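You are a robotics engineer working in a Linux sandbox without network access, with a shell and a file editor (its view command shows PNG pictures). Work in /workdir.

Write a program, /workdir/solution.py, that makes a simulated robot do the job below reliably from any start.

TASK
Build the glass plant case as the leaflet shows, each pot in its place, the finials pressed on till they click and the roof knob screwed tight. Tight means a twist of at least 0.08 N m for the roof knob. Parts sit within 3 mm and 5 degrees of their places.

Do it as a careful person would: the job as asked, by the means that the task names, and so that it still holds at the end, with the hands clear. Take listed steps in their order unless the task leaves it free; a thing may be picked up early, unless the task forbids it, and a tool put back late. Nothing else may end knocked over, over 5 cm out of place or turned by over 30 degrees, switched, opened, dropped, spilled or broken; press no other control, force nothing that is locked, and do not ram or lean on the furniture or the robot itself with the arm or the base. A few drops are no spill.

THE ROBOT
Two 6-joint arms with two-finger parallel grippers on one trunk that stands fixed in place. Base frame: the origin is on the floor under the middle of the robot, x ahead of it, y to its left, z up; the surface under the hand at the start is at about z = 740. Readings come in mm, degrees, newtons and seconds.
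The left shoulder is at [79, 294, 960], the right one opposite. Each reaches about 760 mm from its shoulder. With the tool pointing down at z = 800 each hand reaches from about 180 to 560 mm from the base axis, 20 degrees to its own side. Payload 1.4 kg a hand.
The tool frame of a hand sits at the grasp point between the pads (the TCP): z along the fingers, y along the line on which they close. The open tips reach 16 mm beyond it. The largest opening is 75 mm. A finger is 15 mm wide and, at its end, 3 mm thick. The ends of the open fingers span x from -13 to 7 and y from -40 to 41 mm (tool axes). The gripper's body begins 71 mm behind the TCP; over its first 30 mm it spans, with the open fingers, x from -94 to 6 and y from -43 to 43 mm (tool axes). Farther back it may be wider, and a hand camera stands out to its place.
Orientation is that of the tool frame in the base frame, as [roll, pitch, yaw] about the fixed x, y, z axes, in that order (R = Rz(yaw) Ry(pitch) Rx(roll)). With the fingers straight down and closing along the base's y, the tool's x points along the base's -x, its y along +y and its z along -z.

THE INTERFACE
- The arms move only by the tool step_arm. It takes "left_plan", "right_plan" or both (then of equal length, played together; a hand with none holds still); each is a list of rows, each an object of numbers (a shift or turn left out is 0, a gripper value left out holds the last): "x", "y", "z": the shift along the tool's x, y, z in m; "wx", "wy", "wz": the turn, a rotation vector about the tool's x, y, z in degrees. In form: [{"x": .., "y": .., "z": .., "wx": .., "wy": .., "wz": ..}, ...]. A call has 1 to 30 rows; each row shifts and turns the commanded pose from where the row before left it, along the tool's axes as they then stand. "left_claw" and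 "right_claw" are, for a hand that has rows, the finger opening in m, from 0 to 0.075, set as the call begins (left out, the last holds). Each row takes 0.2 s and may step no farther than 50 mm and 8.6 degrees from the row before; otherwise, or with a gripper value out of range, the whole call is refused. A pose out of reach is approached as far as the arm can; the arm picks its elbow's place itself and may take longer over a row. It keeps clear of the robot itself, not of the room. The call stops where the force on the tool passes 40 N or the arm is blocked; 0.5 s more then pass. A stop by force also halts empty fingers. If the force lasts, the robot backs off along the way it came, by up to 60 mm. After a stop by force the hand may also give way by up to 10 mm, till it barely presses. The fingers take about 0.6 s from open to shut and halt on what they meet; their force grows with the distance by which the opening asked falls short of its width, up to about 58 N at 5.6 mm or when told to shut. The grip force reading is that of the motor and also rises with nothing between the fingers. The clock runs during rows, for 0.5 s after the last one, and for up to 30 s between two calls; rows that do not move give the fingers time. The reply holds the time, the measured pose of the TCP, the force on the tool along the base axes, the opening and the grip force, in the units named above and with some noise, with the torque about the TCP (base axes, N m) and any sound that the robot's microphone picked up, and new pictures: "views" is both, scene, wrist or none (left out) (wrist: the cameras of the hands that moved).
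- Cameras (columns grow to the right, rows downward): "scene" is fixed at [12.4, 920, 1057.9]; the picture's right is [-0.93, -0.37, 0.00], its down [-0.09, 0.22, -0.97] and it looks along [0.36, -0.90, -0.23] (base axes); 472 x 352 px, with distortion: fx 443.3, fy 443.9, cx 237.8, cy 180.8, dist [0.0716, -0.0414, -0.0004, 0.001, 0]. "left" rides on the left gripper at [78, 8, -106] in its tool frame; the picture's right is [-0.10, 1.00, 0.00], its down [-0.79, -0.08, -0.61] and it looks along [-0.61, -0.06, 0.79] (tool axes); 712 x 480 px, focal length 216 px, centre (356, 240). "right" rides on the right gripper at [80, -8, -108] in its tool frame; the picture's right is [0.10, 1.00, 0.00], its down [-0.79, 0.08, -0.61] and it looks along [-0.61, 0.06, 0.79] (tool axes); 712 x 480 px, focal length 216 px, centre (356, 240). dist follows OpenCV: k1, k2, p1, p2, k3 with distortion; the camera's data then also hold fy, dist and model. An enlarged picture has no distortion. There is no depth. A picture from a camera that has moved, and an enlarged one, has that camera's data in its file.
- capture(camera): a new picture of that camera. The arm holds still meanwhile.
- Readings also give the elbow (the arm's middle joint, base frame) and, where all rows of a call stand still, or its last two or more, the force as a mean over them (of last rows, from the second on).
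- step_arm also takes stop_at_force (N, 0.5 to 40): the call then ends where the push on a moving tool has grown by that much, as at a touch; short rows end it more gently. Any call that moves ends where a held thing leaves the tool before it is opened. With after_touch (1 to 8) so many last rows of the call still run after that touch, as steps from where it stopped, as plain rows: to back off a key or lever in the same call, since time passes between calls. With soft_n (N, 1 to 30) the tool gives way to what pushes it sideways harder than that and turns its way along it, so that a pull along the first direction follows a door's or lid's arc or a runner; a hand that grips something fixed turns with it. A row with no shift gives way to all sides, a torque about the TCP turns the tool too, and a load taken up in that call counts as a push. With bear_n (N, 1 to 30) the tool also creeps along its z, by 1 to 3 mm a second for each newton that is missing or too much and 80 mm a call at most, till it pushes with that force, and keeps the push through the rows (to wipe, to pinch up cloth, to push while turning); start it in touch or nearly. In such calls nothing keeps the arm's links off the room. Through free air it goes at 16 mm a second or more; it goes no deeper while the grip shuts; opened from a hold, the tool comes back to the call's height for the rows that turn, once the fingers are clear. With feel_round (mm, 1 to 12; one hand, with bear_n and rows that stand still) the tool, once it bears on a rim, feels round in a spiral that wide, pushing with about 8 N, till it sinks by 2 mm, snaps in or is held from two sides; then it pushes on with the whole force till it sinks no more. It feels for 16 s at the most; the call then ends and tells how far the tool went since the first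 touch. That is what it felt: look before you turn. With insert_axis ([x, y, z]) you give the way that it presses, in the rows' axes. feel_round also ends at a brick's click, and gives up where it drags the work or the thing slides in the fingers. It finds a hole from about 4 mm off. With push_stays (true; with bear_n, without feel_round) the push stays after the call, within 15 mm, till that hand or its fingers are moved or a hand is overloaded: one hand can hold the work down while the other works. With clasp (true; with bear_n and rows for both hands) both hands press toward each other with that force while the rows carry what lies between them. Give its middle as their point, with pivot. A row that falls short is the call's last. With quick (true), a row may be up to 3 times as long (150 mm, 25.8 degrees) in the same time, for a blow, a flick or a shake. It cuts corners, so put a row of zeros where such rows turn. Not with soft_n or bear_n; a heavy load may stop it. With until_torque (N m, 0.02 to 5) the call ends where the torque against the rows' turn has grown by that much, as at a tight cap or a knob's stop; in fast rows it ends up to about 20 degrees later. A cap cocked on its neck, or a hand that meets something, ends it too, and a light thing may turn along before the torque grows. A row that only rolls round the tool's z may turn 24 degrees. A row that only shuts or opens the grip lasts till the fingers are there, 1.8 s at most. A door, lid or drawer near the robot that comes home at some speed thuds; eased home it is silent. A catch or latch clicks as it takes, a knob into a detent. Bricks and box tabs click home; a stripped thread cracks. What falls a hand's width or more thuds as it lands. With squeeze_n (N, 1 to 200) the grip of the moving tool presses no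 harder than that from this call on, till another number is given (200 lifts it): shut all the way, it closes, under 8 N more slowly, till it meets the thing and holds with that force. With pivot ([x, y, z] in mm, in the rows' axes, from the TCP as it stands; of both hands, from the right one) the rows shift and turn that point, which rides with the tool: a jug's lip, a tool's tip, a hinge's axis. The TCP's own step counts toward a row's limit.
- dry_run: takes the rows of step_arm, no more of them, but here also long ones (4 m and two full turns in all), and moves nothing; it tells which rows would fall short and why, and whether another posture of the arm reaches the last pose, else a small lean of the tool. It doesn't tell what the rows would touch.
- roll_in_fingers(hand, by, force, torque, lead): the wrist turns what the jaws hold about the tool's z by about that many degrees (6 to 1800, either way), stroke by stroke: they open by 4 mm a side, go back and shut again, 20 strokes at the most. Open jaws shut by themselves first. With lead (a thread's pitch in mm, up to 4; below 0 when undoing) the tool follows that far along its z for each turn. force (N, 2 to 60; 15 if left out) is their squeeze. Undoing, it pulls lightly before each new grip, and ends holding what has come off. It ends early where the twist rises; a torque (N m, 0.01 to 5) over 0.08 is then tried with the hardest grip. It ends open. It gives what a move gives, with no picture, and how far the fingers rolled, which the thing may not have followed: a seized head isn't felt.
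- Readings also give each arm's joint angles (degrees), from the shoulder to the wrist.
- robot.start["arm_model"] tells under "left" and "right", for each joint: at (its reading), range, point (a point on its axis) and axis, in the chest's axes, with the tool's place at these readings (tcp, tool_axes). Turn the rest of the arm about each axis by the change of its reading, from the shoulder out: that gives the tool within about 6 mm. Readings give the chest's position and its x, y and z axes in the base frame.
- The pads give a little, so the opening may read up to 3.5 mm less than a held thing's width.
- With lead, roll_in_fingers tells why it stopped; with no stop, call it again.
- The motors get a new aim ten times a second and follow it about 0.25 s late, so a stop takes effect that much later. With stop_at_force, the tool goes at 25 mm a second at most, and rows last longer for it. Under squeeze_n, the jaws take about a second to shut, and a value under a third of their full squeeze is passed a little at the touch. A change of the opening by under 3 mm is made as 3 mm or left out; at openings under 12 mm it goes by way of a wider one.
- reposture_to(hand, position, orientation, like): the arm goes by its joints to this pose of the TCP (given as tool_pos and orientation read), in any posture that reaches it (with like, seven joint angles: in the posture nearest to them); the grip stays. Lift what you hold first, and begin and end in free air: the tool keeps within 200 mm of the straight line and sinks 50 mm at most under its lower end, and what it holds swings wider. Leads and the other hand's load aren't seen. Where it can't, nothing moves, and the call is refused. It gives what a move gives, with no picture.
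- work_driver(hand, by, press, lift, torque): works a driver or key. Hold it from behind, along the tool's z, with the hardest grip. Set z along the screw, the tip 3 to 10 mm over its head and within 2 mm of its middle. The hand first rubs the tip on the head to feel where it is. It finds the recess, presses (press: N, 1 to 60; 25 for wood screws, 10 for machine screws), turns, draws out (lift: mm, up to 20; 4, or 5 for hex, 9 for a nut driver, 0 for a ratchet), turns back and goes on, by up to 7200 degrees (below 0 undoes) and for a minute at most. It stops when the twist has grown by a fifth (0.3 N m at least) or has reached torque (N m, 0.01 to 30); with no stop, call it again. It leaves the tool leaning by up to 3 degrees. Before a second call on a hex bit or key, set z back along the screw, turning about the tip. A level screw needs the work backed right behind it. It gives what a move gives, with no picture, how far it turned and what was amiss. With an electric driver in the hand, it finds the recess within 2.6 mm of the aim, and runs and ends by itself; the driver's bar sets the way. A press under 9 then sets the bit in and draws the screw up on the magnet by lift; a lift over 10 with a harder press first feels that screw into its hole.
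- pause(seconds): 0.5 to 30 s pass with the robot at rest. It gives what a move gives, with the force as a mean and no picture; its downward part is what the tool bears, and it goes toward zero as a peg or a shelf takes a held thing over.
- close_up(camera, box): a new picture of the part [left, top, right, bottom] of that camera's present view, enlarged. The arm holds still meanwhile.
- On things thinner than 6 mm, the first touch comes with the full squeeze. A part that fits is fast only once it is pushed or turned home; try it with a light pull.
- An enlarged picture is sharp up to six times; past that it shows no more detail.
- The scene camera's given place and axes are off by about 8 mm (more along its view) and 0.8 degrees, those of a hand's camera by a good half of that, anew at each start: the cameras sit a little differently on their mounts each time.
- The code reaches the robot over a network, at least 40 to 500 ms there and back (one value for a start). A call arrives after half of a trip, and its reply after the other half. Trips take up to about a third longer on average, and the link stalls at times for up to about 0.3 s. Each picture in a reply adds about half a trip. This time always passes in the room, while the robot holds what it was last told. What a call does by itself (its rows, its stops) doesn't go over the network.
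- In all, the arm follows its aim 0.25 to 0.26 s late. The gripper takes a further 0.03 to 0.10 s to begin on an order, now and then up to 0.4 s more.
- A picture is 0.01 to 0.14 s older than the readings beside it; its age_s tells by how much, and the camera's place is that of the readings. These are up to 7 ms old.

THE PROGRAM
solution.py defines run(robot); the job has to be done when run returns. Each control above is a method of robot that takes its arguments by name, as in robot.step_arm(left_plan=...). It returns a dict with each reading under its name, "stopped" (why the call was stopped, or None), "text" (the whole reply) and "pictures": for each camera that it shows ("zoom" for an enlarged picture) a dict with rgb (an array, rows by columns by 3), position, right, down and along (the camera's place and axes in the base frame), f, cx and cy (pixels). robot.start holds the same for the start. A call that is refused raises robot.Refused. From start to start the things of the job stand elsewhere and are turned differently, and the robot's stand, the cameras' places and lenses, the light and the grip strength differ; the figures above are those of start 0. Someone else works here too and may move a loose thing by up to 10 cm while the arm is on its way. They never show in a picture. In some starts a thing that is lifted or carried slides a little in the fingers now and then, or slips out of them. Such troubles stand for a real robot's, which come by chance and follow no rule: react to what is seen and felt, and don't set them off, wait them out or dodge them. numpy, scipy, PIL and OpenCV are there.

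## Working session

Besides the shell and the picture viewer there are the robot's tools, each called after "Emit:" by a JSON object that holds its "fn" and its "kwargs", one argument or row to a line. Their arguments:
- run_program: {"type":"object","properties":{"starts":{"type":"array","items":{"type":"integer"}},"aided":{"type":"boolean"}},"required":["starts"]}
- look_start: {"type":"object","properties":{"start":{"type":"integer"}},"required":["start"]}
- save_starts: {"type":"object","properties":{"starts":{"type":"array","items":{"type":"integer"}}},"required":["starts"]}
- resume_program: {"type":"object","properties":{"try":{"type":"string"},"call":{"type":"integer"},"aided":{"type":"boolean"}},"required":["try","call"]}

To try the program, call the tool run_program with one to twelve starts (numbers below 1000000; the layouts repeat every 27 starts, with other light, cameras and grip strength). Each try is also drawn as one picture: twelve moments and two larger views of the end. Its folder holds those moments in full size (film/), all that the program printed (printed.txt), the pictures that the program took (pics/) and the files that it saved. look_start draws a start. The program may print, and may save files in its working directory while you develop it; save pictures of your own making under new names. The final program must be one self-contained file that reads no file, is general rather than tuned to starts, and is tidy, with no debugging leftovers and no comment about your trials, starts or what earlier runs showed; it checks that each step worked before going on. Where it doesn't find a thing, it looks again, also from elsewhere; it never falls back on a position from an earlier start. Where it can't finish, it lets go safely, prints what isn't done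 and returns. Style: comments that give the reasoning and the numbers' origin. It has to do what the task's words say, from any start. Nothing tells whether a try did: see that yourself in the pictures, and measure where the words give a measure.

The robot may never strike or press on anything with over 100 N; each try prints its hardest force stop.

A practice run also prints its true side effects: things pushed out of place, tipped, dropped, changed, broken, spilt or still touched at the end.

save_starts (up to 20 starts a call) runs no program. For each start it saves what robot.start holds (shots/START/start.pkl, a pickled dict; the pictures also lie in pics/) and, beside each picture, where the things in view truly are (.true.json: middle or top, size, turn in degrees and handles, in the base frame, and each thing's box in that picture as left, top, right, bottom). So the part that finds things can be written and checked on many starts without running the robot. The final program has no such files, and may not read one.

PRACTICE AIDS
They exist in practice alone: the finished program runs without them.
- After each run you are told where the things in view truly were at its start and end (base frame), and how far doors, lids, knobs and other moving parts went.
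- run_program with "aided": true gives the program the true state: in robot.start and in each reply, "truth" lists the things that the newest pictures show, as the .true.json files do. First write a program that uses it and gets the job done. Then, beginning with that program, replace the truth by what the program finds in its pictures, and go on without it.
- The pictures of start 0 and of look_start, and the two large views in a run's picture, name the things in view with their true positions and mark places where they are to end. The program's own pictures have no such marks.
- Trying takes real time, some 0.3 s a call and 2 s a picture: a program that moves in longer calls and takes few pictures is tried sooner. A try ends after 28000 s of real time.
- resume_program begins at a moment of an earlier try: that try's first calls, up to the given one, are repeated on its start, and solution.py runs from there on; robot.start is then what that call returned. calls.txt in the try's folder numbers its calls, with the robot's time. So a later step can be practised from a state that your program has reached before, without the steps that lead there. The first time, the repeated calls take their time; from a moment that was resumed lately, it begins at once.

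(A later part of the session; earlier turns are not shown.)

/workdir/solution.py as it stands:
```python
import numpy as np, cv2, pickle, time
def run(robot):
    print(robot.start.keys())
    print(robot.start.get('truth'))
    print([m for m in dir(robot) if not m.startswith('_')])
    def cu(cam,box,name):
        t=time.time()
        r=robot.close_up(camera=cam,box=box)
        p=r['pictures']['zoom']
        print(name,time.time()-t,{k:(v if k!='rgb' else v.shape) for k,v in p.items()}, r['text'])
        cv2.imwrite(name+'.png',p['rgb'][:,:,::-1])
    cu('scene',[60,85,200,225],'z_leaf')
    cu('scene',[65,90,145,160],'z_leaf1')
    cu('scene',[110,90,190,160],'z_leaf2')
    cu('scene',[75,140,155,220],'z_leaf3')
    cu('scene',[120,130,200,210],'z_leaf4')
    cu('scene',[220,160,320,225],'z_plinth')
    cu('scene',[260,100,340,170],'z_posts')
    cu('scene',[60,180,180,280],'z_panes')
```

Emit:
{"fn": "run_program", "kwargs": {
  "starts": [6],
  "aided": true
}}

```text
start 6: the program ran to its end; ended at 1 s after 8 calls; force stops 0; side effects: none; picture: runs/003_start6/film.png
truly, at the start (base frame, mm): case plinth middle [567.0, 74.0, 752.0], turned 175.0 degrees; pot grid middle [310.0, 321.0, 758.0], turned -73.0 degrees; orange thumb pot middle [352.0, 145.0, 773.0], turned 4.0 degrees; blue thumb pot middle [418.0, 161.0, 773.0], turned -50.0 degrees; yellow thumb pot middle [455.0, 579.0, 773.0], turned 8.0 degrees; white thumb pot middle [348.0, 533.0, 773.0], turned 19.0 degrees; corner post middle [394.0, -325.0, 819.0], turned -76.0 degrees; corner post middle [439.0, -314.0, 819.0], turned -76.0 degrees; corner post middle [483.0, -303.0, 819.0], turned -76.0 degrees; corner post middle [528.0, -291.0, 819.0], turned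 -76.0 degrees; short pane middle [433.0, 413.0, 799.0], turned -92.0 degrees; short pane middle [469.0, 411.0, 799.0], turned -92.0 degrees; long pane middle [505.0, 410.0, 799.0], turned -92.0 degrees; long pane middle [541.0, 409.0, 799.0], turned -92.0 degrees; top frame middle [371.0, -56.0, 745.0], turned -90.0 degrees; glazed roof middle [535.0, -118.0, 775.0], turned -12.0 degrees
truly, at the end (base frame, mm): case plinth middle [567.0, 74.0, 752.0], turned 175.0 degrees; pot grid middle [310.0, 321.0, 758.0], turned -73.0 degrees; orange thumb pot middle [352.0, 145.0, 773.0], turned 4.0 degrees; blue thumb pot middle [418.0, 161.0, 773.0], turned -50.0 degrees; yellow thumb pot middle [455.0, 579.0, 773.0], turned 8.0 degrees; white thumb pot middle [348.0, 533.0, 773.0], turned 19.0 degrees; corner post middle [394.0, -325.0, 819.0], turned -76.0 degrees; corner post middle [439.0, -314.0, 819.0], turned -76.0 degrees; corner post middle [483.0, -303.0, 819.0], turned -76.0 degrees; corner post middle [528.0, -291.0, 819.0], turned -76.0 degrees; short pane middle [433.0, 413.0, 799.0], turned -92.0 degrees; short pane middle [469.0, 411.0, 799.0], turned -92.0 degrees; long pane middle [505.0, 410.0, 799.0], turned -92.0 degrees; long pane middle [541.0, 409.0, 799.0], turned -92.0 degrees; top frame middle [371.0, -56.0, 745.0], turned -90.0 degrees; glazed roof middle [535.0, -118.0, 775.0], turned -12.0 degrees
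,  0.2252, -0.9688]), 'along': array([ 0.4058, -0.8797, -0.248 ]), 'f': 1191.6, 'cx': 505.3, 'cy': 239.8, 'age_s': 0.049, 'rgb': (351, 472, 3)} 2.52 times; it has an f, cx and cy of its own
z_leaf1 0.4042232036590576 {'position': array([  93.5, 1034.7, 1086. ]), 'right': array([-0.9081, -0.4188,  0.    ]), 'down': array([-0.1039,  0.2252, -0.9688]), 'along': array([ 0.4058, -0.8797, -0.248 ]), 'f': 2384.7, 'cx': 900.4, 'cy': 454.5, 'age_s': 0.035, 'rgb': (351, 472, 3)} 5.04 times; it has an f, cx and cy of its own
z_leaf2 0.39957547187805176 {'position': array([  93.5, 1034.7, 1086. ]), 'right': array([-0.9081, -0.4188,  0.    ]), 'down': array([-0.1039,  0.2252, -0.9688]), 'along': array([ 0.4058, -0.8797, -0.248 ]), 'f': 2384.7, 'cx': 676.3, 'cy': 454.9, 'age_s': 0.089, 'rgb': (351, 472, 3)} 5.04 times; it has an f, cx and cy of its own
z_leaf3 0.44067978858947754 {'position': array([  93.5, 1034.7, 1086. ]), 'right': array([-0.9081, -0.4188,  0.    ]), 'down': array([-0.1039,  0.2252, -0.9688]), 'along': array([ 0.4058, -0.8797, -0.248 ]), 'f': 2082.6, 'cx': 773.2, 'cy': 178.7, 'age_s': 0.076, 'rgb': (351, 472, 3)} 4.40 times; it has an f, cx and cy of its own
z_leaf4 0.44751977920532227 {'position': array([  93.5, 1034.7, 1086. ]), 'right': array([-0.9081, -0.4188,  0.    ]), 'down': array([-0.1039,  0.2252, -0.9688]), 'along': array([ 0.4058, -0.8797, -0.248 ]), 'f': 2080.5, 'cx': 576.9, 'cy': 222.6, 'age_s': 0.063, 'rgb': (351, 472, 3)} 4.39 times; it has an f, cx and cy of its own
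z_plinth 0.5139899253845215 {'position': array([  93.5, 1034.7, 1086. ]), 'right': array([-0.9081, -0.4188,  0.    ]), 'down': array([-0.1039,  0.2252, -0.9688]), 'along': array([ 0.4058, -0.8797, -0.248 ]), 'f': 2237.5, 'cx': 84.2, 'cy': 120.1, 'age_s': 0.049, 'rgb': (351, 472, 3)} 4.73 times; it has an f, cx and cy of its own
z_posts 0.5278530120849609 {'position': array([  93.5, 1034.7, 1086. ]), 'right': array([-0.9081, -0.4188,  0.    ]), 'down': array([-0.1039,  0.2252, -0.9688]), 'along': array([ 0.4058, -0.8797, -0.248 ]), 'f': 2381.9, 'cx': -76.0, 'cy': 404.8, 'age_s': 0.036, 'rgb': (351, 472, 3)} 5.03 times; it has an f, cx and cy of its own
z_panes 0.4700593948364258 {'position': array([  93.5, 1034.7, 1086. ]), 'right': array([-0.9081, -0.4188,  0.    ]), 'down': array([-0.1039,  0.2252, -0.9688]), 'along': array([ 0.4058, -0.8797, -0.248 ]), 'f': 1668.5, 'cx': 648.2, 'cy': 2.8, 'age_s': 0.09, 'rgb': (351, 472, 3)} 3.52 times; it has an f, cx and cy of its own
```

```bash
cd /workdir; ls -R runs/003_start6 | head -60; head -c 2500 runs/003_start6/printed.txt; cat runs/003_start6/calls.txt
cat > dev/mont.py <<'EOF'
import sys,cv2,numpy as np
def mont(files,out,cols=3,scale=1.0):
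    ims=[cv2.imread(f) if isinstance(f,str) else f for f in files]
    h=max(i.shape[0] for i in ims); w=max(i.shape[1] for i in ims)
    ims=[cv2.copyMakeBorder(i,0,h-i.shape[0],0,w-i.shape[1],cv2.BORDER_CONSTANT) for i in ims]
    for i,f in zip(ims,files):
        if isinstance(f,str): cv2.putText(i,f.split('/')[-1][:-4],(3,14),0,0.5,(0,255,255),1)
    while len(ims)%cols: ims.append(np.zeros_like(ims[0]))
    m=np.vstack([np.hstack(ims[i:i+cols]) for i in range(0,len(ims),cols)])
    if scale!=1: m=cv2.resize(m,None,fx=scale,fy=scale,interpolation=cv2.INTER_AREA if scale<1 else cv2.INTER_CUBIC)
    cv2.imwrite(out,m)
if __name__=='__main__':
    mont(sys.argv[4:],sys.argv[1],int(sys.argv[2]),float(sys.argv[3]))
EOF
python3 dev/mont.py pics/m.png 3 1.3 $(find runs/003_start6 -name 'z_*.png' | sort)
```

```text
runs/003_start6:
calls.txt
film
film.png
pics
printed.txt
solution.py
z_leaf.png
z_leaf1.png
z_leaf2.png
z_leaf3.png
z_leaf4.png
z_panes.png
z_plinth.png
z_posts.png

runs/003_start6/film:
00_0s.png
01_0s.png
02_0s.png
03_0s.png
04_0s.png
05_0s.png
06_1s.png
07_1s.png
08_1s.png
09_1s.png
10_1s.png
11_1s.png

runs/003_start6/pics:
000_left.json
000_left.png
000_right.json
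000_right.png
000_scene.json
000_scene.png
001_zoom.json
001_zoom.png
002_zoom.json
002_zoom.png
003_zoom.json
003_zoom.png
004_zoom.json
004_zoom.png
005_zoom.json
005_zoom.png
006_zoom.json
006_zoom.png
007_zoom.json
007_zoom.png
008_zoom.json
008_zoom.png
dict_keys(['stopped', 'text', 'clock', 'left_tool_pos', 'left_orientation', 'left_ft_force', 'left_ft_torque', 'left_width', 'left_gripper_force', 'left_joint angles', 'left_elbow', 'right_tool_pos', 'right_orientation', 'right_ft_force', 'right_ft_torque', 'right_width', 'right_gripper_force', 'right_joint angles', 'right_elbow', 'chest position', 'chest axes', 'truth', 'pictures', 'arm_model'])
[{'name': 'case plinth', 'centre': [567.0, 74.0, 752.0], 'size': [196.0, 146.0, 24.0], 'yaw': 175.0, 'tilt': 0, 'foot_top_z': [740.0, 764.0]}, {'name': 'pot grid', 'centre': [310.0, 321.0, 758.0], 'size': [139.0, 89.0, 36.0], 'yaw': -73.0, 'tilt': 0, 'foot_top_z': [740.0, 776.0]}, {'name': 'orange thumb pot', 'centre': [352.0, 145.0, 773.0], 'size': [38.0, 38.0, 66.0], 'yaw': 4.0, 'tilt': 0, 'foot_top_z': [740.0, 806.0]}, {'name': 'blue thumb pot', 'centre': [418.0, 161.0, 773.0], 'size': [38.0, 38.0, 66.0], 'yaw': -50.0, 'tilt': 0, 'foot_top_z': [740.0, 806.0]}, {'name': 'yellow thumb pot', 'centre': [455.0, 579.0, 773.0], 'size': [38.0, 38.0, 66.0], 'yaw': 8.0, 'tilt': 0, 'foot_top_z': [740.0, 806.0]}, {'name': 'white thumb pot', 'centre': [348.0, 533.0, 773.0], 'size': [38.0, 38.0, 66.0], 'yaw': 19.0, 'tilt': 0, 'foot_top_z': [740.0, 806.0]}, {'name': 'corner post', 'centre': [394.0, -325.0, 819.0], 'size': [16.0, 16.0, 148.0], 'yaw': -76.0, 'tilt': 0, 'foot_top_z': [745.0, 893.0]}, {'name': 'corner post', 'centre': [439.0, -314.0, 819.0], 'size': [16.0, 16.0, 148.0], 'yaw': -76.0, 'tilt': 0, 'foot_top_z': [745.0, 893.0]},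 {'name': 'corner post', 'centre': [483.0, -303.0, 819.0], 'size': [16.0, 16.0, 148.0], 'yaw': -76.0, 'tilt': 0, 'foot_top_z': [745.0, 893.0]}, {'name': 'corner post', 'centre': [528.0, -291.0, 819.0], 'size': [16.0, 16.0, 148.0], 'yaw': -76.0, 'tilt': 0, 'foot_top_z': [745.0, 893.0]}, {'name': 'short pane', 'centre': [433.0, 413.0, 799.0], 'size': [101.0, 3.0, 108.0], 'yaw': -92.0, 'tilt': 2, 'foot_top_z': [745.0, 853.0]}, {'name': 'short pane', 'centre': [469.0, 411.0, 799.0], 'size': [101.0, 3.0, 108.0], 'yaw': -92.0, 'tilt': 2, 'foot_top_z': [745.0, 853.0]}, {'name': 'long pane', 'centre': [505.0, 410.0, 799.0], 'size': [151.0, 3.0, 108.0], 'yaw': -92.0, 'tilt': 2, 'foot_top_z': [745.0, 853.0]}, {'name': 'long pane', 'centre': [541.0, 409.0, 799.0], 'size': [151.0, 3.0, 108.0], 'yaw': -92.0, 'tilt': 2, 'foot_top_z': [745.0, 853.0]}, {'name': 'top frame', 'centre': [371.0, -56.0, 745.0], 'size': [184.0, 134.0, 10.0], 'yaw': -90.0, 'tilt': 01 0.1 s close_up
2 0.2 s close_up
3 0.3 s close_up
4 0.4 s close_up
5 0.5 s close_up
6 0.7 s close_up
7 0.8 s close_up
8 0.9 s close_up
```

View /workdir/pics/m.png

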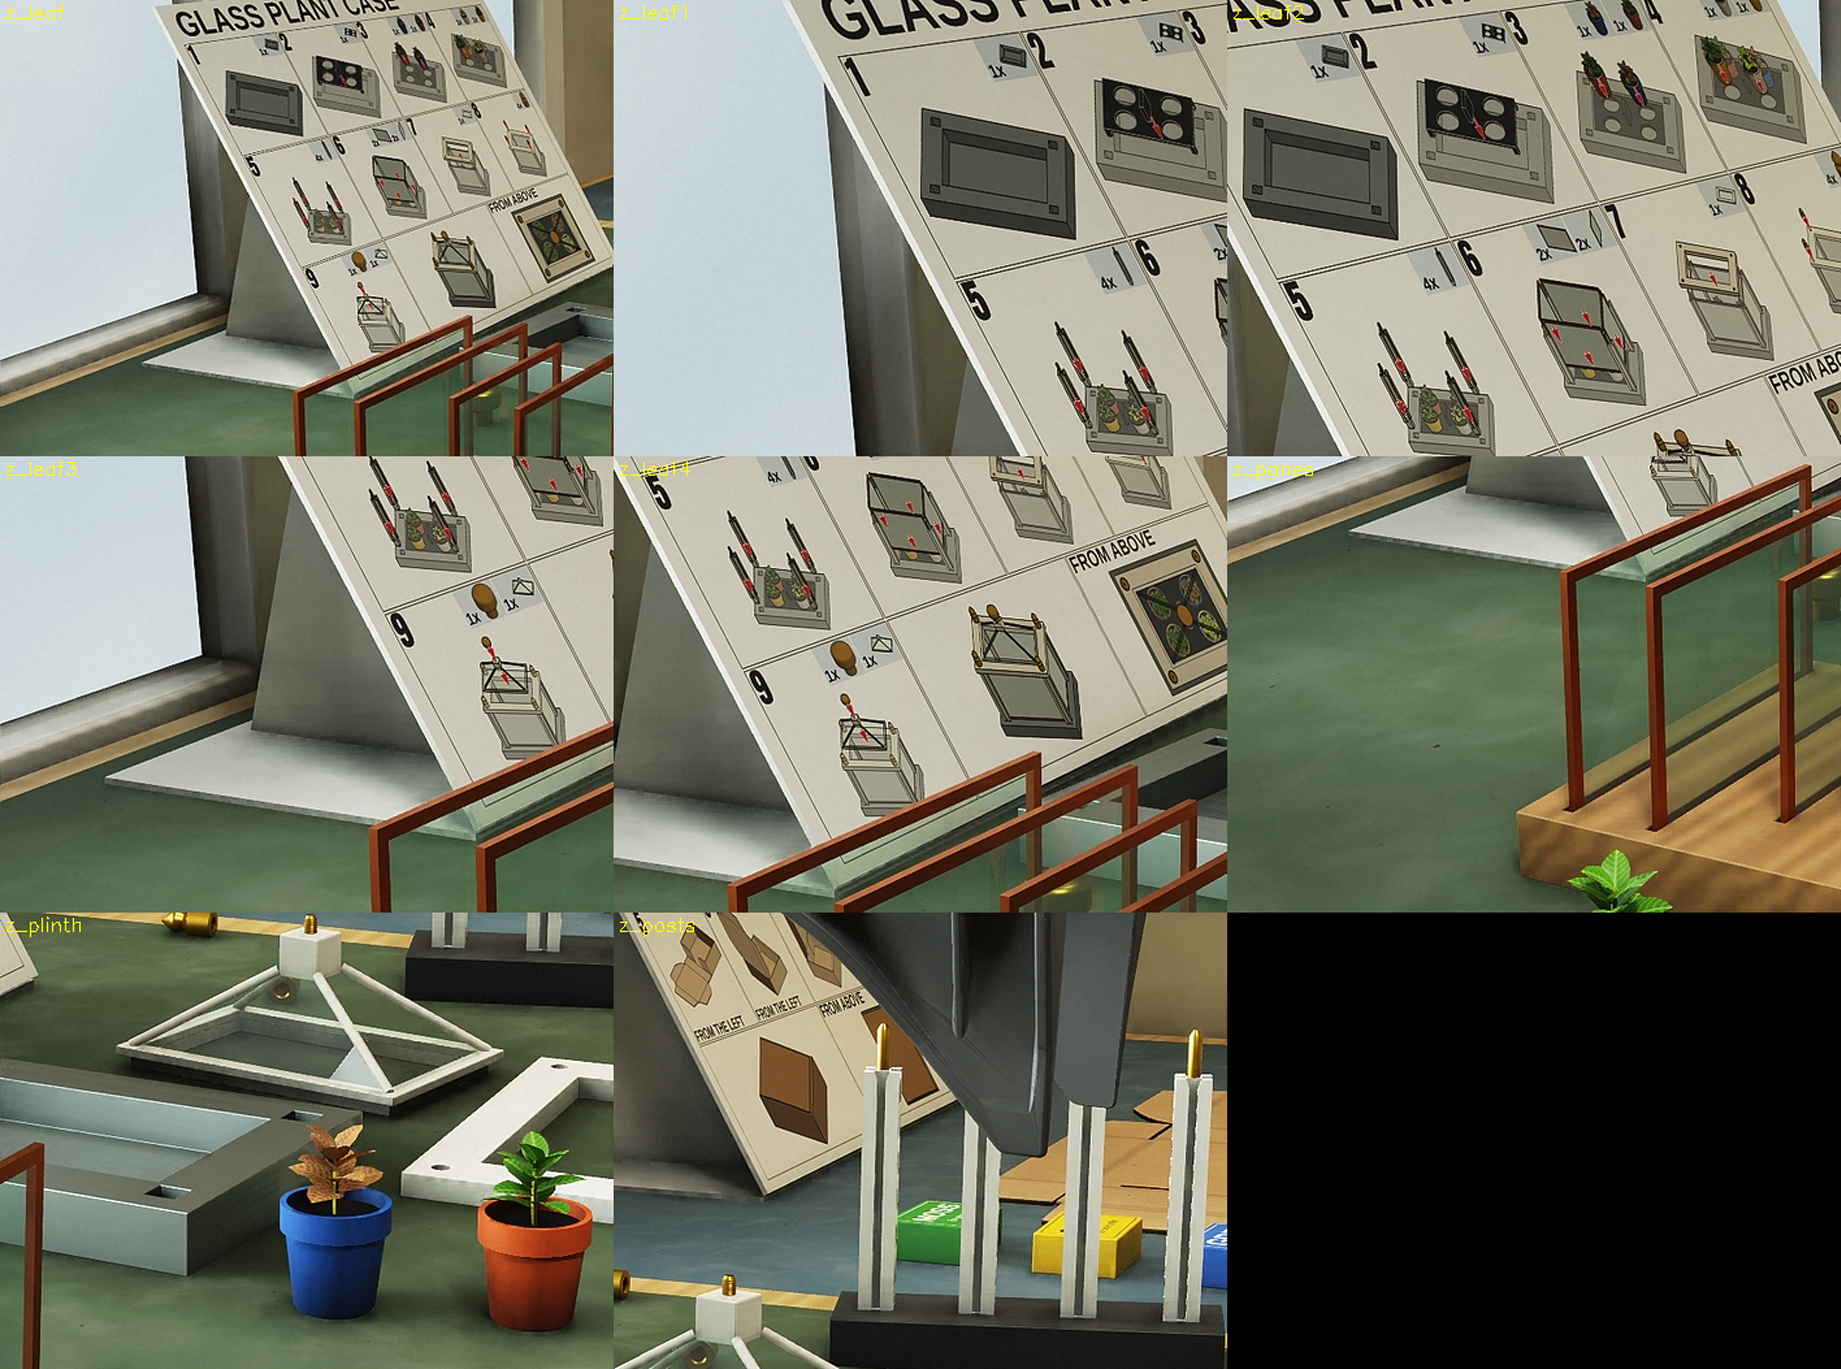

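Emit:
{"fn": "look_start", "kwargs": {
  "start": 4
}}

```text
clock: 0.0
left_tool_pos: [348.6, 186.1, 961.4]
left_orientation: [-179.9, 0.1, 179.9]
left_ft_force: [-0.3, 0.2, -0.1]
left_ft_torque: [-0.01, -0.01, -0.03]
left_width: 75.0
left_gripper_force: 0.0
left_joint angles: [18.9, 17.4, 0.0, 88.6, 73.8, 89.9, 18.8]
left_elbow: [154.1, 267.9, 1212.0]
right_tool_pos: [308.4, -128.3, 1010.4]
right_orientation: [179.7, 0.0, -179.9]
right_ft_force: [-0.6, -0.7, -1.1]
right_ft_torque: [0.0, 0.01, -0.01]
right_width: 75.0
right_gripper_force: 0.1
right_joint angles: [30.3, 15.1, 0.0, 80.5, 84.2, 89.8, 30.2]
right_elbow: [137.0, -254.9, 1214.9]
chest position: [0.1, -0.1, 959.8]
chest axes: [[1.0, 0.0, 0.0], [0.0, 1.0, 0.0], [0.0, 0.0, 1.0]]
pictures: runs/004_start4/pics/000_scene.png, runs/004_start4/pics/000_right.png, runs/004_start4/pics/000_left.png
```

View /workdir/runs/003_start6/film.png

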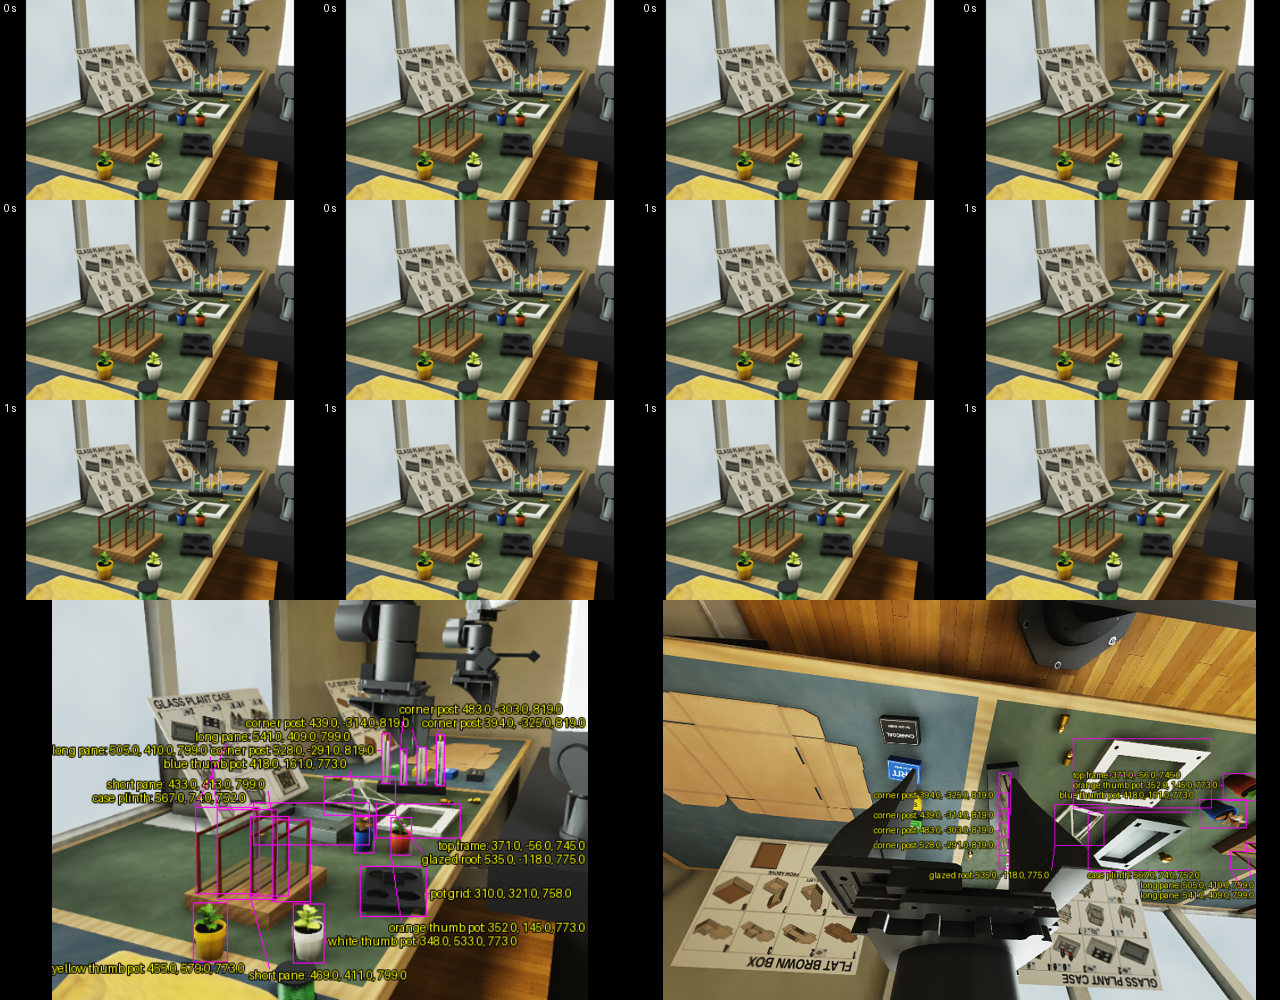

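```bash
cd /workdir; cat > dev/base.py <<'EOF'
import numpy as np, cv2, pickle, time
from scipy.spatial.transform import Rotation as Rot
def rv(v): return Rot.from_rotvec(v).as_matrix()
def T_(R=None,p=None):
    T=np.eye(4)
    if R is not None: T[:3,:3]=R
    if p is not None: T[:3,3]=p
    return T
def inv(T):
    return T_(T[:3,:3].T,-T[:3,:3].T@T[:3,3])
def Rz(a): return rv([0,0,np.radians(a)])
def Ry(a): return rv([0,np.radians(a),0])
def Rx(a): return rv([np.radians(a),0,0])
DOWN=np.diag([-1.,1,-1])
def read_pose(r,h):
    return T_(Rot.from_euler('xyz',r[h+'_orientation'],degrees=True).as_matrix(),r[h+'_tool_pos'])
def rows_between(A,B,step=30,astep=7):
    d=np.linalg.norm(B[:3,3]-A[:3,3]); w=Rot.from_matrix(A[:3,:3].T@B[:3,:3]).as_rotvec()
    n=max(1,int(np.ceil(max(d/step,np.degrees(np.linalg.norm(w))/astep))))
    rows=[];P=A
    for i in range(1,n+1):
        Q=T_(A[:3,:3]@rv(w*i/n),A[:3,3]+(B[:3,3]-A[:3,3])*i/n)
        D=inv(P)@Q; ww=np.degrees(Rot.from_matrix(D[:3,:3]).as_rotvec())
        rows.append(dict(x=D[0,3]/1000,y=D[1,3]/1000,z=D[2,3]/1000,wx=ww[0],wy=ww[1],wz=ww[2])); P=Q
    return rows
EOF
cat > dev/exp1.py <<'EOF'
LOG=[]
def run(robot):
    np.set_printoptions(precision=1,suppress=True,linewidth=200)
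    cmd={h:read_pose(robot.start,h) for h in ('left','right')}
    def rep(r,h,tag):
        M=read_pose(r,h); D=M@inv(cmd[h])
        print(tag,'t',r['clock'],'dp',M[:3,3]-cmd[h][:3,3],'dw',np.degrees(Rot.from_matrix(D[:3,:3]).as_rotvec()),'F',r[h+'_ft_force'],'q',r[h+'_joint angles'],r['stopped'])
    def go(h,B,**k):
        rows=rows_between(cmd[h],B)
        r=robot.step_arm(**{h+'_plan':rows},**k); cmd[h]=B; rep(r,h,'go'); return r
    h='left'
    P0=T_(DOWN,[400,200,950])
    r=go(h,P0); print(r['text'])
    for i in range(3):
        r=robot.step_arm(left_plan=[{'x':0}]); rep(r,h,'still')
    r=robot.pause(seconds=2); rep(r,h,'pause')
    for ax in range(3):
        for d in [1,1,1,1,1,-1,-1,-1,-1,-1,-1,-1,-1,3,3,-3]:
            B=cmd[h].copy(); B[ax,3]+=d; 
            rows=rows_between(cmd[h],B); r=robot.step_arm(left_plan=rows); cmd[h]=B
            rep(r,h,f'ax{ax} {d} meas {r["left_tool_pos"]}')
    print(robot.dry_run(left_plan=[{'x':-0.4}])['text'])
EOF
cat dev/base.py dev/exp1.py > solution.py
```

```text
(no output)
```

Emit:
{"fn": "run_program", "kwargs": {
  "starts": [6]
}}

```text
start 6: the program ran to its end; ended at 44 s after 54 calls; force stops 0; side effects: none; picture: runs/005_start6/film.png
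truly, at the start (base frame, mm): case plinth middle [567.0, 74.0, 752.0], turned 175.0 degrees; pot grid middle [310.0, 321.0, 758.0], turned -73.0 degrees; orange thumb pot middle [352.0, 145.0, 773.0], turned 4.0 degrees; blue thumb pot middle [418.0, 161.0, 773.0], turned -50.0 degrees; yellow thumb pot middle [455.0, 579.0, 773.0], turned 8.0 degrees; white thumb pot middle [348.0, 533.0, 773.0], turned 19.0 degrees; corner post middle [394.0, -325.0, 819.0], turned -76.0 degrees; corner post middle [439.0, -314.0, 819.0], turned -76.0 degrees; corner post middle [483.0, -303.0, 819.0], turned -76.0 degrees; corner post middle [528.0, -291.0, 819.0], turned -76.0 degrees; short pane middle [433.0, 413.0, 799.0], turned -92.0 degrees; short pane middle [469.0, 411.0, 799.0], turned -92.0 degrees; long pane middle [505.0, 410.0, 799.0], turned -92.0 degrees; long pane middle [541.0, 409.0, 799.0], turned -92.0 degrees; top frame middle [371.0, -56.0, 745.0], turned -90.0 degrees; glazed roof middle [535.0, -118.0, 775.0], turned -12.0 degrees
truly, at the end (base frame, mm): case plinth middle [567.0, 74.0, 752.0], turned 175.0 degrees; pot grid middle [310.0, 321.0, 758.0], turned -73.0 degrees; orange thumb pot middle [352.0, 145.0, 773.0], turned 4.0 degrees; blue thumb pot middle [418.0, 161.0, 773.0], turned -50.0 degrees; yellow thumb pot middle [455.0, 579.0, 773.0], turned 8.0 degrees; white thumb pot middle [348.0, 533.0, 773.0], turned 19.0 degrees; corner post middle [394.0, -325.0, 819.0], turned -76.0 degrees; corner post middle [439.0, -314.0, 819.0], turned -76.0 degrees; corner post middle [483.0, -303.0, 819.0], turned -76.0 degrees; corner post middle [528.0, -291.0, 819.0], turned -76.0 degrees; short pane middle [433.0, 413.0, 799.0], turned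 -92.0 degrees; short pane middle [469.0, 411.0, 799.0], turned -92.0 degrees; long pane middle [505.0, 410.0, 799.0], turned -92.0 degrees; long pane middle [541.0, 409.0, 799.0], turned -92.0 degrees; top frame middle [371.0, -56.0, 745.0], turned -90.0 degrees; glazed roof middle [535.0, -118.0, 775.0], turned -12.0 degrees
0.3  0. ] dw [-0.1 -0.2 -0.2] F [-1.7, 1.1, 0.0] q [14.6, 28.0, 0.0, 76.2, 75.6, 89.9, 14.4] None
ax2 1 meas [399.9, 199.5, 951.1] t 33.0 dp [-0.1 -0.5 -0.9] dw [-0.1 -0.2 -0.2] F [-2.9, 0.9, -1.5] q [14.7, 28.0, 0.0, 76.2, 75.6, 89.9, 14.4] None
ax2 1 meas [400.1, 199.1, 952.9] t 33.8 dp [ 0.1 -0.9 -0.1] dw [-0.2 -0.2 -0.3] F [-2.3, 2.1, -0.2] q [14.7, 28.0, 0.0, 75.7, 76.0, 89.9, 14.4] None
ax2 1 meas [400.7, 199.3, 954.0] t 34.6 dp [ 0.7 -0.7  0. ] dw [-0.2 -0.3 -0.2] F [1.3, 0.6, 1.3] q [14.6, 28.0, 0.0, 75.4, 76.3, 89.9, 14.5] None
ax2 1 meas [400.4, 199.5, 954.6] t 35.4 dp [ 0.4 -0.5 -0.4] dw [-0.1 -0.2 -0.2] F [-0.7, 0.2, -0.4] q [14.6, 28.1, 0.0, 75.2, 76.5, 89.9, 14.4] None
ax2 -1 meas [400.6, 199.2, 954.1] t 36.1 dp [ 0.6 -0.8  0.1] dw [-0.2 -0.2 -0.2] F [0.6, -0.6, 0.4] q [14.7, 28.1, 0.0, 75.2, 76.4, 89.9, 14.4] None
ax2 -1 meas [400.0, 199.7, 952.1] t 36.9 dp [ 0.  -0.3 -0.9] dw [-0.1 -0.1 -0.2] F [0.8, -1.0, 0.9] q [14.6, 28.1, 0.0, 75.7, 76.1, 89.9, 14.4] None
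ax2 -1 meas [398.9, 199.9, 950.9] t 37.7 dp [-1.1 -0.1 -1.1] dw [-0.1  0.  -0.2] F [2.7, -0.4, 0.2] q [14.6, 27.9, 0.0, 76.2, 75.8, 89.9, 14.4] None
ax2 -1 meas [399.1, 200.1, 950.8] t 38.5 dp [-0.9  0.1 -0.2] dw [-0.1  0.  -0.1] F [0.5, -0.7, -0.6] q [14.6, 28.0, 0.0, 76.2, 75.8, 89.9, 14.4] None
ax2 -1 meas [399.5, 200.1, 950.0] t 39.3 dp [-0.5  0.1  0. ] dw [-0.1  0.  -0.1] F [1.1, -0.5, 0.2] q [14.6, 28.0, 0.0, 76.4, 75.6, 89.9, 14.4] None
ax2 -1 meas [399.2, 200.0, 948.8] t 40.1 dp [-0.8  0.  -0.2] dw [-0.1  0.  -0.2] F [-3.6, 1.2, -0.6] q [14.6, 28.0, 0.0, 76.7, 75.3, 89.9, 14.4] None
ax2 -1 meas [399.5, 200.0, 948.3] t 40.9 dp [-0.5  0.   0.3] dw [-0.1 -0.1 -0.2] F [1.1, -0.5, 0.4] q [14.6, 28.0, 0.0, 76.8, 75.1, 89.9, 14.4] None
ax2 -1 meas [399.1, 200.0, 947.4] t 41.6 dp [-0.9  0.   0.4] dw [-0.1  0.  -0.2] F [2.5, 0.9, 0.0] q [14.6, 28.0, 0.0, 77.1, 74.9, 89.9, 14.4] None
ax2 3 meas [398.9, 199.6, 948.5] t 42.4 dp [-1.1 -0.4 -1.5] dw [-0.1  0.  -0.2] F [0.3, 0.1, -0.9] q [14.7, 27.9, 0.0, 76.8, 75.2, 89.9, 14.4] None
ax2 3 meas [400.0, 199.7, 952.1] t 43.2 dp [ 0.  -0.3 -0.9] dw [-0.1 -0.2 -0.2] F [-1.7, 0.4, -1.0] q [14.6, 28.0, 0.0, 75.9, 75.9, 89.9, 14.4] None
ax2 -3 meas [399.4, 199.6, 949.7] t 44.0 dp [-0.6 -0.4 -0.3] dw [-0.1  0.  -0.2] F [1.6, 0.0, 2.1] q [14.7, 28.0, 0.0, 76.5, 75.5, 89.9, 14.4] None
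left hand would fall short: row 1 (row 1: joint 4 at its end (1 is at the shoulder); short by 332.0 mm and 0.0 degrees; no clear posture reaches the last pose from here)
```

```bash
cd /workdir; cat $(ls -d runs/* | tail -1)/printed.txt | cut -c1-220
```

```text
go t 1.4 dp [-0.8 -1.3  0. ] dw [-0.1 -0.2 -0.3] F [-5.1, 1.5, -0.9] q [14.8, 27.8, 0.0, 76.6, 75.3, 89.9, 14.5] None
clock: 1.4
left_tool_pos: [399.2, 198.7, 950.0]
left_orientation: [-179.9, 0.2, 179.7]
left_ft_force: [-5.1, 1.5, -0.9]
left_ft_torque: [-0.01, -0.01, -0.01]
left_width: 74.9
left_gripper_force: 0.0
left_joint angles: [14.8, 27.8, 0.0, 76.6, 75.3, 89.9, 14.5]
left_elbow: [198.1, 263.0, 1193.1]
right_tool_pos: [293.3, -412.1, 959.8]
right_orientation: [-179.5, 0.1, 179.7]
right_ft_force: [0.9, 0.0, -0.3]
right_ft_torque: [0.04, -0.03, -0.01]
right_width: 74.9
right_gripper_force: 0.0
right_joint angles: [-21.8, 5.8, 0.0, 103.1, 70.9, 90.5, -21.5]
right_elbow: [103.0, -317.0, 1222.9]
left joints allow a turn about the tool's z of: [140.0, -100.0]
chest position: [0.0, 0.1, 960.2]
chest axes: [[1.0, 0.0, 0.0], [0.0, 1.0, 0.0], [0.0, 0.0, 1.0]]
still t 2.2 dp [-0.6 -1.3 -0.1] dw [-0.2 -0.2 -0.3] F [-2.4, 1.3, -1.0] q [14.8, 27.8, 0.0, 76.6, 75.3, 89.9, 14.5] None
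still t 3.0 dp [-0.6 -1.4 -0.1] dw [-0.2 -0.2 -0.3] F [-1.9, 1.0, -0.1] q [14.8, 27.8, 0.0, 76.6, 75.3, 89.9, 14.5] None
still t 3.7 dp [-0.6 -1.4 -0.1] dw [-0.2 -0.2 -0.3] F [-1.6, 0.3, -0.3] q [14.8, 27.8, 0.0, 76.6, 75.3, 89.9, 14.5] None
pause t 6.3 dp [-0.5 -1.4 -0.1] dw [-0.2 -0.2 -0.3] F [-1.4, 0.0, 0.2] q [14.8, 27.8, 0.0, 76.6, 75.3, 89.9, 14.5] None
ax0 1 meas [400.3, 199.0, 950.1] t 7.1 dp [-0.7 -1.   0.1] dw [-0.2 -0.2 -0.3] F [-1.8, 0.6, -1.3] q [14.7, 28.0, 0.0, 76.3, 75.4, 89.9, 14.5] None
ax0 1 meas [402.0, 199.0, 950.3] t 7.9 dp [ 0.  -1.   0.3] dw [-0.2 -0.2 -0.2] F [-5.2, 1.3, -1.2] q [14.7, 28.4, 0.0, 75.6, 75.7, 89.9, 14.4] None
ax0 1 meas [402.8, 198.9, 950.7] t 8.7 dp [-0.2 -1.1  0.7] dw [-0.2 -0.2 -0.2] F [-2.8, 0.5, -0.5] q [14.6, 28.6, 0.0, 75.2, 75.8, 89.9, 14.5] None
ax0 1 meas [403.6, 199.0, 950.1] t 9.4 dp [-0.4 -1.   0.1] dw [-0.2 -0.2 -0.1] F [-3.9, 0.6, -1.6] q [14.6, 28.9, 0.0, 75.0, 75.9, 89.9, 14.4] None
ax0 1 meas [405.0, 198.8, 950.4] t 10.2 dp [ 0.  -1.2  0.4] dw [-0.2 -0.2 -0.1] F [-2.3, 0.9, -0.9] q [14.5, 29.1, 0.0, 74.6, 76.0, 89.9, 14.4] None
ax0 -1 meas [403.9, 199.3, 949.7] t 11.1 dp [-0.1 -0.7 -0.3] dw [-0.1 -0.1 -0.1] F [5.9, -0.8, 0.4] q [14.5, 29.0, 0.0, 74.9, 76.0, 89.9, 14.4] None
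ax0 -1 meas [402.4, 199.0, 949.1] t 11.8 dp [-0.6 -1.  -0.9] dw [-0.1  0.  -0.2] F [2.5, -0.9, 0.9] q [14.6, 28.8, 0.0, 75.4, 75.8, 89.9, 14.4] None
ax0 -1 meas [402.0, 199.5, 949.9] t 12.6 dp [ 0.  -0.5 -0.1] dw [-0.1  0.  -0.1] F [1.0, -1.2, 1.6] q [14.6, 28.6, 0.0, 75.5, 75.8, 89.9, 14.4] None
ax0 -1 meas [401.1, 199.7, 948.9] t 13.4 dp [ 0.1 -0.3 -1.1] dw [-0.1  0.1 -0.1] F [2.5, -1.1, 0.5] q [14.6, 28.5, 0.0, 75.9, 75.7, 89.9, 14.4] None
ax0 -1 meas [399.9, 199.8, 949.3] t 14.2 dp [-0.1 -0.2 -0.7] dw [-0.1  0.1 -0.2] F [2.2, -1.9, 0.1] q [14.6, 28.2, 0.0, 76.3, 75.6, 89.9, 14.4] None
ax0 -1 meas [398.0, 199.3, 949.6] t 15.0 dp [-1.  -0.7 -0.4] dw [-0.1  0.1 -0.3] F [-4.6, 1.5, -1.8] q [14.7, 27.8, 0.0, 76.8, 75.5, 89.9, 14.5] None
ax0 -1 meas [397.6, 199.2, 949.5] t 15.8 dp [-0.4 -0.8 -0.5] dw [-0.1  0.  -0.3] F [2.0, -1.0, 1.3] q [14.8, 27.7, 0.0, 77.0, 75.3, 89.9, 14.5] None
ax0 -1 meas [396.6, 199.9, 949.4] t 16.5 dp [-0.4 -0.1 -0.6] dw [-0.1  0.  -0.2] F [3.0, -1.0, 0.7] q [14.7, 27.4, 0.0, 77.5, 75.2, 89.9, 14.5] None
ax0 3 meas [399.4, 199.4, 950.0] t 17.3 dp [-0.6 -0.6  0. ] dw [-0.2 -0.2 -0.2] F [-2.3, 0.3, -1.7] q [14.7, 27.8, 0.0, 76.7, 75.3, 89.9, 14.5] None
ax0 3 meas [402.4, 199.4, 949.9] t 18.1 dp [-0.6 -0.6 -0.1] dw [-0.2 -0.2 -0.1] F [-2.8, 0.3, -1.7] q [14.6, 28.5, 0.0, 75.6, 75.7, 89.9, 14.5] None
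ax0 -3 meas [399.6, 199.6, 949.7] t 18.9 dp [-0.4 -0.4 -0.3] dw [-0.1  0.  -0.1] F [3.5, -1.3, 0.7] q [14.6, 28.1, 0.0, 76.4, 75.6, 89.9, 14.5] None
ax1 1 meas [399.5, 199.6, 949.7] t 19.7 dp [-0.5 -1.4 -0.3] dw [-0.1  0.  -0.1] F [2.4, -1.4, -0.2] q [14.6, 28.1, 0.0, 76.4, 75.6, 89.9, 14.5] None
ax1 1 meas [399.7, 200.8, 949.1] t 20.5 dp [-0.3 -1.2 -0.9] dw [-0.1  0.1 -0.1] F [2.0, -1.7, 0.2] q [14.4, 28.1, 0.0, 76.5, 75.5, 89.9, 14.4] None
ax1 1 meas [399.1, 201.7, 950.1] t 21.2 dp [-0.9 -1.3  0.1] dw [-0.1 -0.   0. ] F [2.7, -0.9, 0.0] q [14.4, 27.8, 0.0, 76.7, 75.5, 89.9, 14.3] None
ax1 1 meas [399.2, 203.0, 949.3] t 22.0 dp [-0.8 -1.  -0.7] dw [-0.1  0.  -0.1] F [4.8, -1.9, 0.7] q [14.2, 27.8, 0.0, 76.8, 75.4, 89.9, 14.1] None
ax1 1 meas [399.4, 204.1, 949.5] t 22.8 dp [-0.6 -0.9 -0.5] dw [-0.1  0.  -0.1] F [3.3, -1.0, 1.4] q [14.0, 27.8, 0.0, 76.9, 75.4, 89.9, 14.0] None
ax1 -1 meas [398.9, 203.6, 949.2] t 23.6 dp [-1.1 -0.4 -0.8] dw [-0.1  0.  -0.1] F [2.3, -1.1, 0.0] q [14.1, 27.7, 0.0, 77.0, 75.3, 89.9, 14.0] None
ax1 -1 meas [399.3, 202.4, 949.7] t 24.4 dp [-0.7 -0.6 -0.3] dw [-0.1 -0.1 -0.3] F [-2.1, 1.0, -0.8] q [14.3, 27.8, 0.0, 76.7, 75.3, 89.9, 14.0] None
ax1 -1 meas [399.6, 201.2, 950.0] t 25.2 dp [-0.4 -0.8  0. ] dw [-0.1 -0.2 -0.3] F [-2.4, -0.3, -0.2] q [14.4, 27.8, 0.0, 76.6, 75.4, 89.9, 14.1] None
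ax1 -1 meas [399.1, 200.6, 950.0] t 25.9 dp [-0.9 -0.4  0. ] dw [-0.1 -0.2 -0.3] F [3.7, -0.6, 0.9] q [14.5, 27.7, 0.0, 76.7, 75.3, 89.9, 14.3] None
ax1 -1 meas [399.3, 199.5, 950.2] t 26.7 dp [-0.7 -0.5  0.2] dw [-0.2 -0.2 -0.3] F [-2.0, 0.8, -1.7] q [14.7, 27.8, 0.0, 76.6, 75.4, 89.9, 14.4] None
ax1 -1 meas [399.3, 199.5, 950.2] t 27.5 dp [-0.7  0.5  0.2] dw [-0.2 -0.2 -0.3] F [-1.8, 0.5, -0.3] q [14.7, 27.8, 0.0, 76.6, 75.4, 89.9, 14.4] None
ax1 -1 meas [399.6, 198.1, 950.4] t 28.3 dp [-0.4  0.1  0.4] dw [-0.2 -0.2 -0.3] F [1.6, -0.2, 1.1] q [14.8, 28.0, 0.0, 76.3, 75.4, 89.9, 14.6] None
ax1 -1 meas [399.3, 196.9, 950.3] t 29.1 dp [-0.7 -0.1  0.3] dw [-0.2 -0.2 -0.3] F [-2.1, 1.1, -0.6] q [15.1, 27.9, 0.0, 76.4, 75.5, 89.9, 14.8] None
ax1 3 meas [399.3, 198.7, 950.0] t 29.9 dp [-0.7 -1.3  0. ] dw [-0.1 -0.1 -0.1] F [-1.8, -0.3, 0.3] q [14.8, 27.9, 0.0, 76.5, 75.5, 89.9, 14.7] None
ax1 3 meas [399.7, 202.1, 949.8] t 30.6 dp [-0.3 -0.9 -0.2] dw [-0.1 -0.1 -0. ] F [1.3, -1.3, -0.4] q [14.3, 27.9, 0.0, 76.6, 75.4, 89.9, 14.3] None
ax1 -3 meas [399.3, 199.7, 949.8] t 31.4 dp [-0.7 -0.3 -0.2] dw [-0.1 -0.1 -0.2] F [0.0, -0.1, -0.2] q [14.7, 27.9, 0.0, 76.5, 75.4, 89.9, 14.5] None
ax2 1 meas [399.9, 199.7, 951.0] t 32.2 dp [-0.1 -0.3  0. ] dw [-0.1 -0.2 -0.2] F [-1.7, 1.1, 0.0] q [14.6, 28.0, 0.0, 76.2, 75.6, 89.9, 14.4] None
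ax2 1 meas [399.9, 199.5, 951.1] t 33.0 dp [-0.1 -0.5 -0.9] dw [-0.1 -0.2 -0.2] F [-2.9, 0.9, -1.5] q [14.7, 28.0, 0.0, 76.2, 75.6, 89.9, 14.4] None
ax2 1 meas [400.1, 199.1, 952.9] t 33.8 dp [ 0.1 -0.9 -0.1] dw [-0.2 -0.2 -0.3] F [-2.3, 2.1, -0.2] q [14.7, 28.0, 0.0, 75.7, 76.0, 89.9, 14.4] None
ax2 1 meas [400.7, 199.3, 954.0] t 34.6 dp [ 0.7 -0.7  0. ] dw [-0.2 -0.3 -0.2] F [1.3, 0.6, 1.3] q [14.6, 28.0, 0.0, 75.4, 76.3, 89.9, 14.5] None
ax2 1 meas [400.4, 199.5, 954.6] t 35.4 dp [ 0.4 -0.5 -0.4] dw [-0.1 -0.2 -0.2] F [-0.7, 0.2, -0.4] q [14.6, 28.1, 0.0, 75.2, 76.5, 89.9, 14.4] None
ax2 -1 meas [400.6, 199.2, 954.1] t 36.1 dp [ 0.6 -0.8  0.1] dw [-0.2 -0.2 -0.2] F [0.6, -0.6, 0.4] q [14.7, 28.1, 0.0, 75.2, 76.4, 89.9, 14.4] None
ax2 -1 meas [400.0, 199.7, 952.1] t 36.9 dp [ 0.  -0.3 -0.9] dw [-0.1 -0.1 -0.2] F [0.8, -1.0, 0.9] q [14.6, 28.1, 0.0, 75.7, 76.1, 89.9, 14.4] None
ax2 -1 meas [398.9, 199.9, 950.9] t 37.7 dp [-1.1 -0.1 -1.1] dw [-0.1  0.  -0.2] F [2.7, -0.4, 0.2] q [14.6, 27.9, 0.0, 76.2, 75.8, 89.9, 14.4] None
ax2 -1 meas [399.1, 200.1, 950.8] t 38.5 dp [-0.9  0.1 -0.2] dw [-0.1  0.  -0.1] F [0.5, -0.7, -0.6] q [14.6, 28.0, 0.0, 76.2, 75.8, 89.9, 14.4] None
ax2 -1 meas [399.5, 200.1, 950.0] t 39.3 dp [-0.5  0.1  0. ] dw [-0.1  0.  -0.1] F [1.1, -0.5, 0.2] q [14.6, 28.0, 0.0, 76.4, 75.6, 89.9, 14.4] None
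ax2 -1 meas [399.2, 200.0, 948.8] t 40.1 dp [-0.8  0.  -0.2] dw [-0.1  0.  -0.2] F [-3.6, 1.2, -0.6] q [14.6, 28.0, 0.0, 76.7, 75.3, 89.9, 14.4] None
ax2 -1 meas [399.5, 200.0, 948.3] t 40.9 dp [-0.5  0.   0.3] dw [-0.1 -0.1 -0.2] F [1.1, -0.5, 0.4] q [14.6, 28.0, 0.0, 76.8, 75.1, 89.9, 14.4] None
ax2 -1 meas [399.1, 200.0, 947.4] t 41.6 dp [-0.9  0.   0.4] dw [-0.1  0.  -0.2] F [2.5, 0.9, 0.0] q [14.6, 28.0, 0.0, 77.1, 74.9, 89.9, 14.4] None
ax2 3 meas [398.9, 199.6, 948.5] t 42.4 dp [-1.1 -0.4 -1.5] dw [-0.1  0.  -0.2] F [0.3, 0.1, -0.9] q [14.7, 27.9, 0.0, 76.8, 75.2, 89.9, 14.4] None
ax2 3 meas [400.0, 199.7, 952.1] t 43.2 dp [ 0.  -0.3 -0.9] dw [-0.1 -0.2 -0.2] F [-1.7, 0.4, -1.0] q [14.6, 28.0, 0.0, 75.9, 75.9, 89.9, 14.4] None
ax2 -3 meas [399.4, 199.6, 949.7] t 44.0 dp [-0.6 -0.4 -0.3] dw [-0.1  0.  -0.2] F [1.6, 0.0, 2.1] q [14.7, 28.0, 0.0, 76.5, 75.5, 89.9, 14.4] None
left hand would fall short: row 1 (row 1: joint 4 at its end (1 is at the shoulder); short by 332.0 mm and 0.0 degrees; no clear posture reaches the last pose from here)
```

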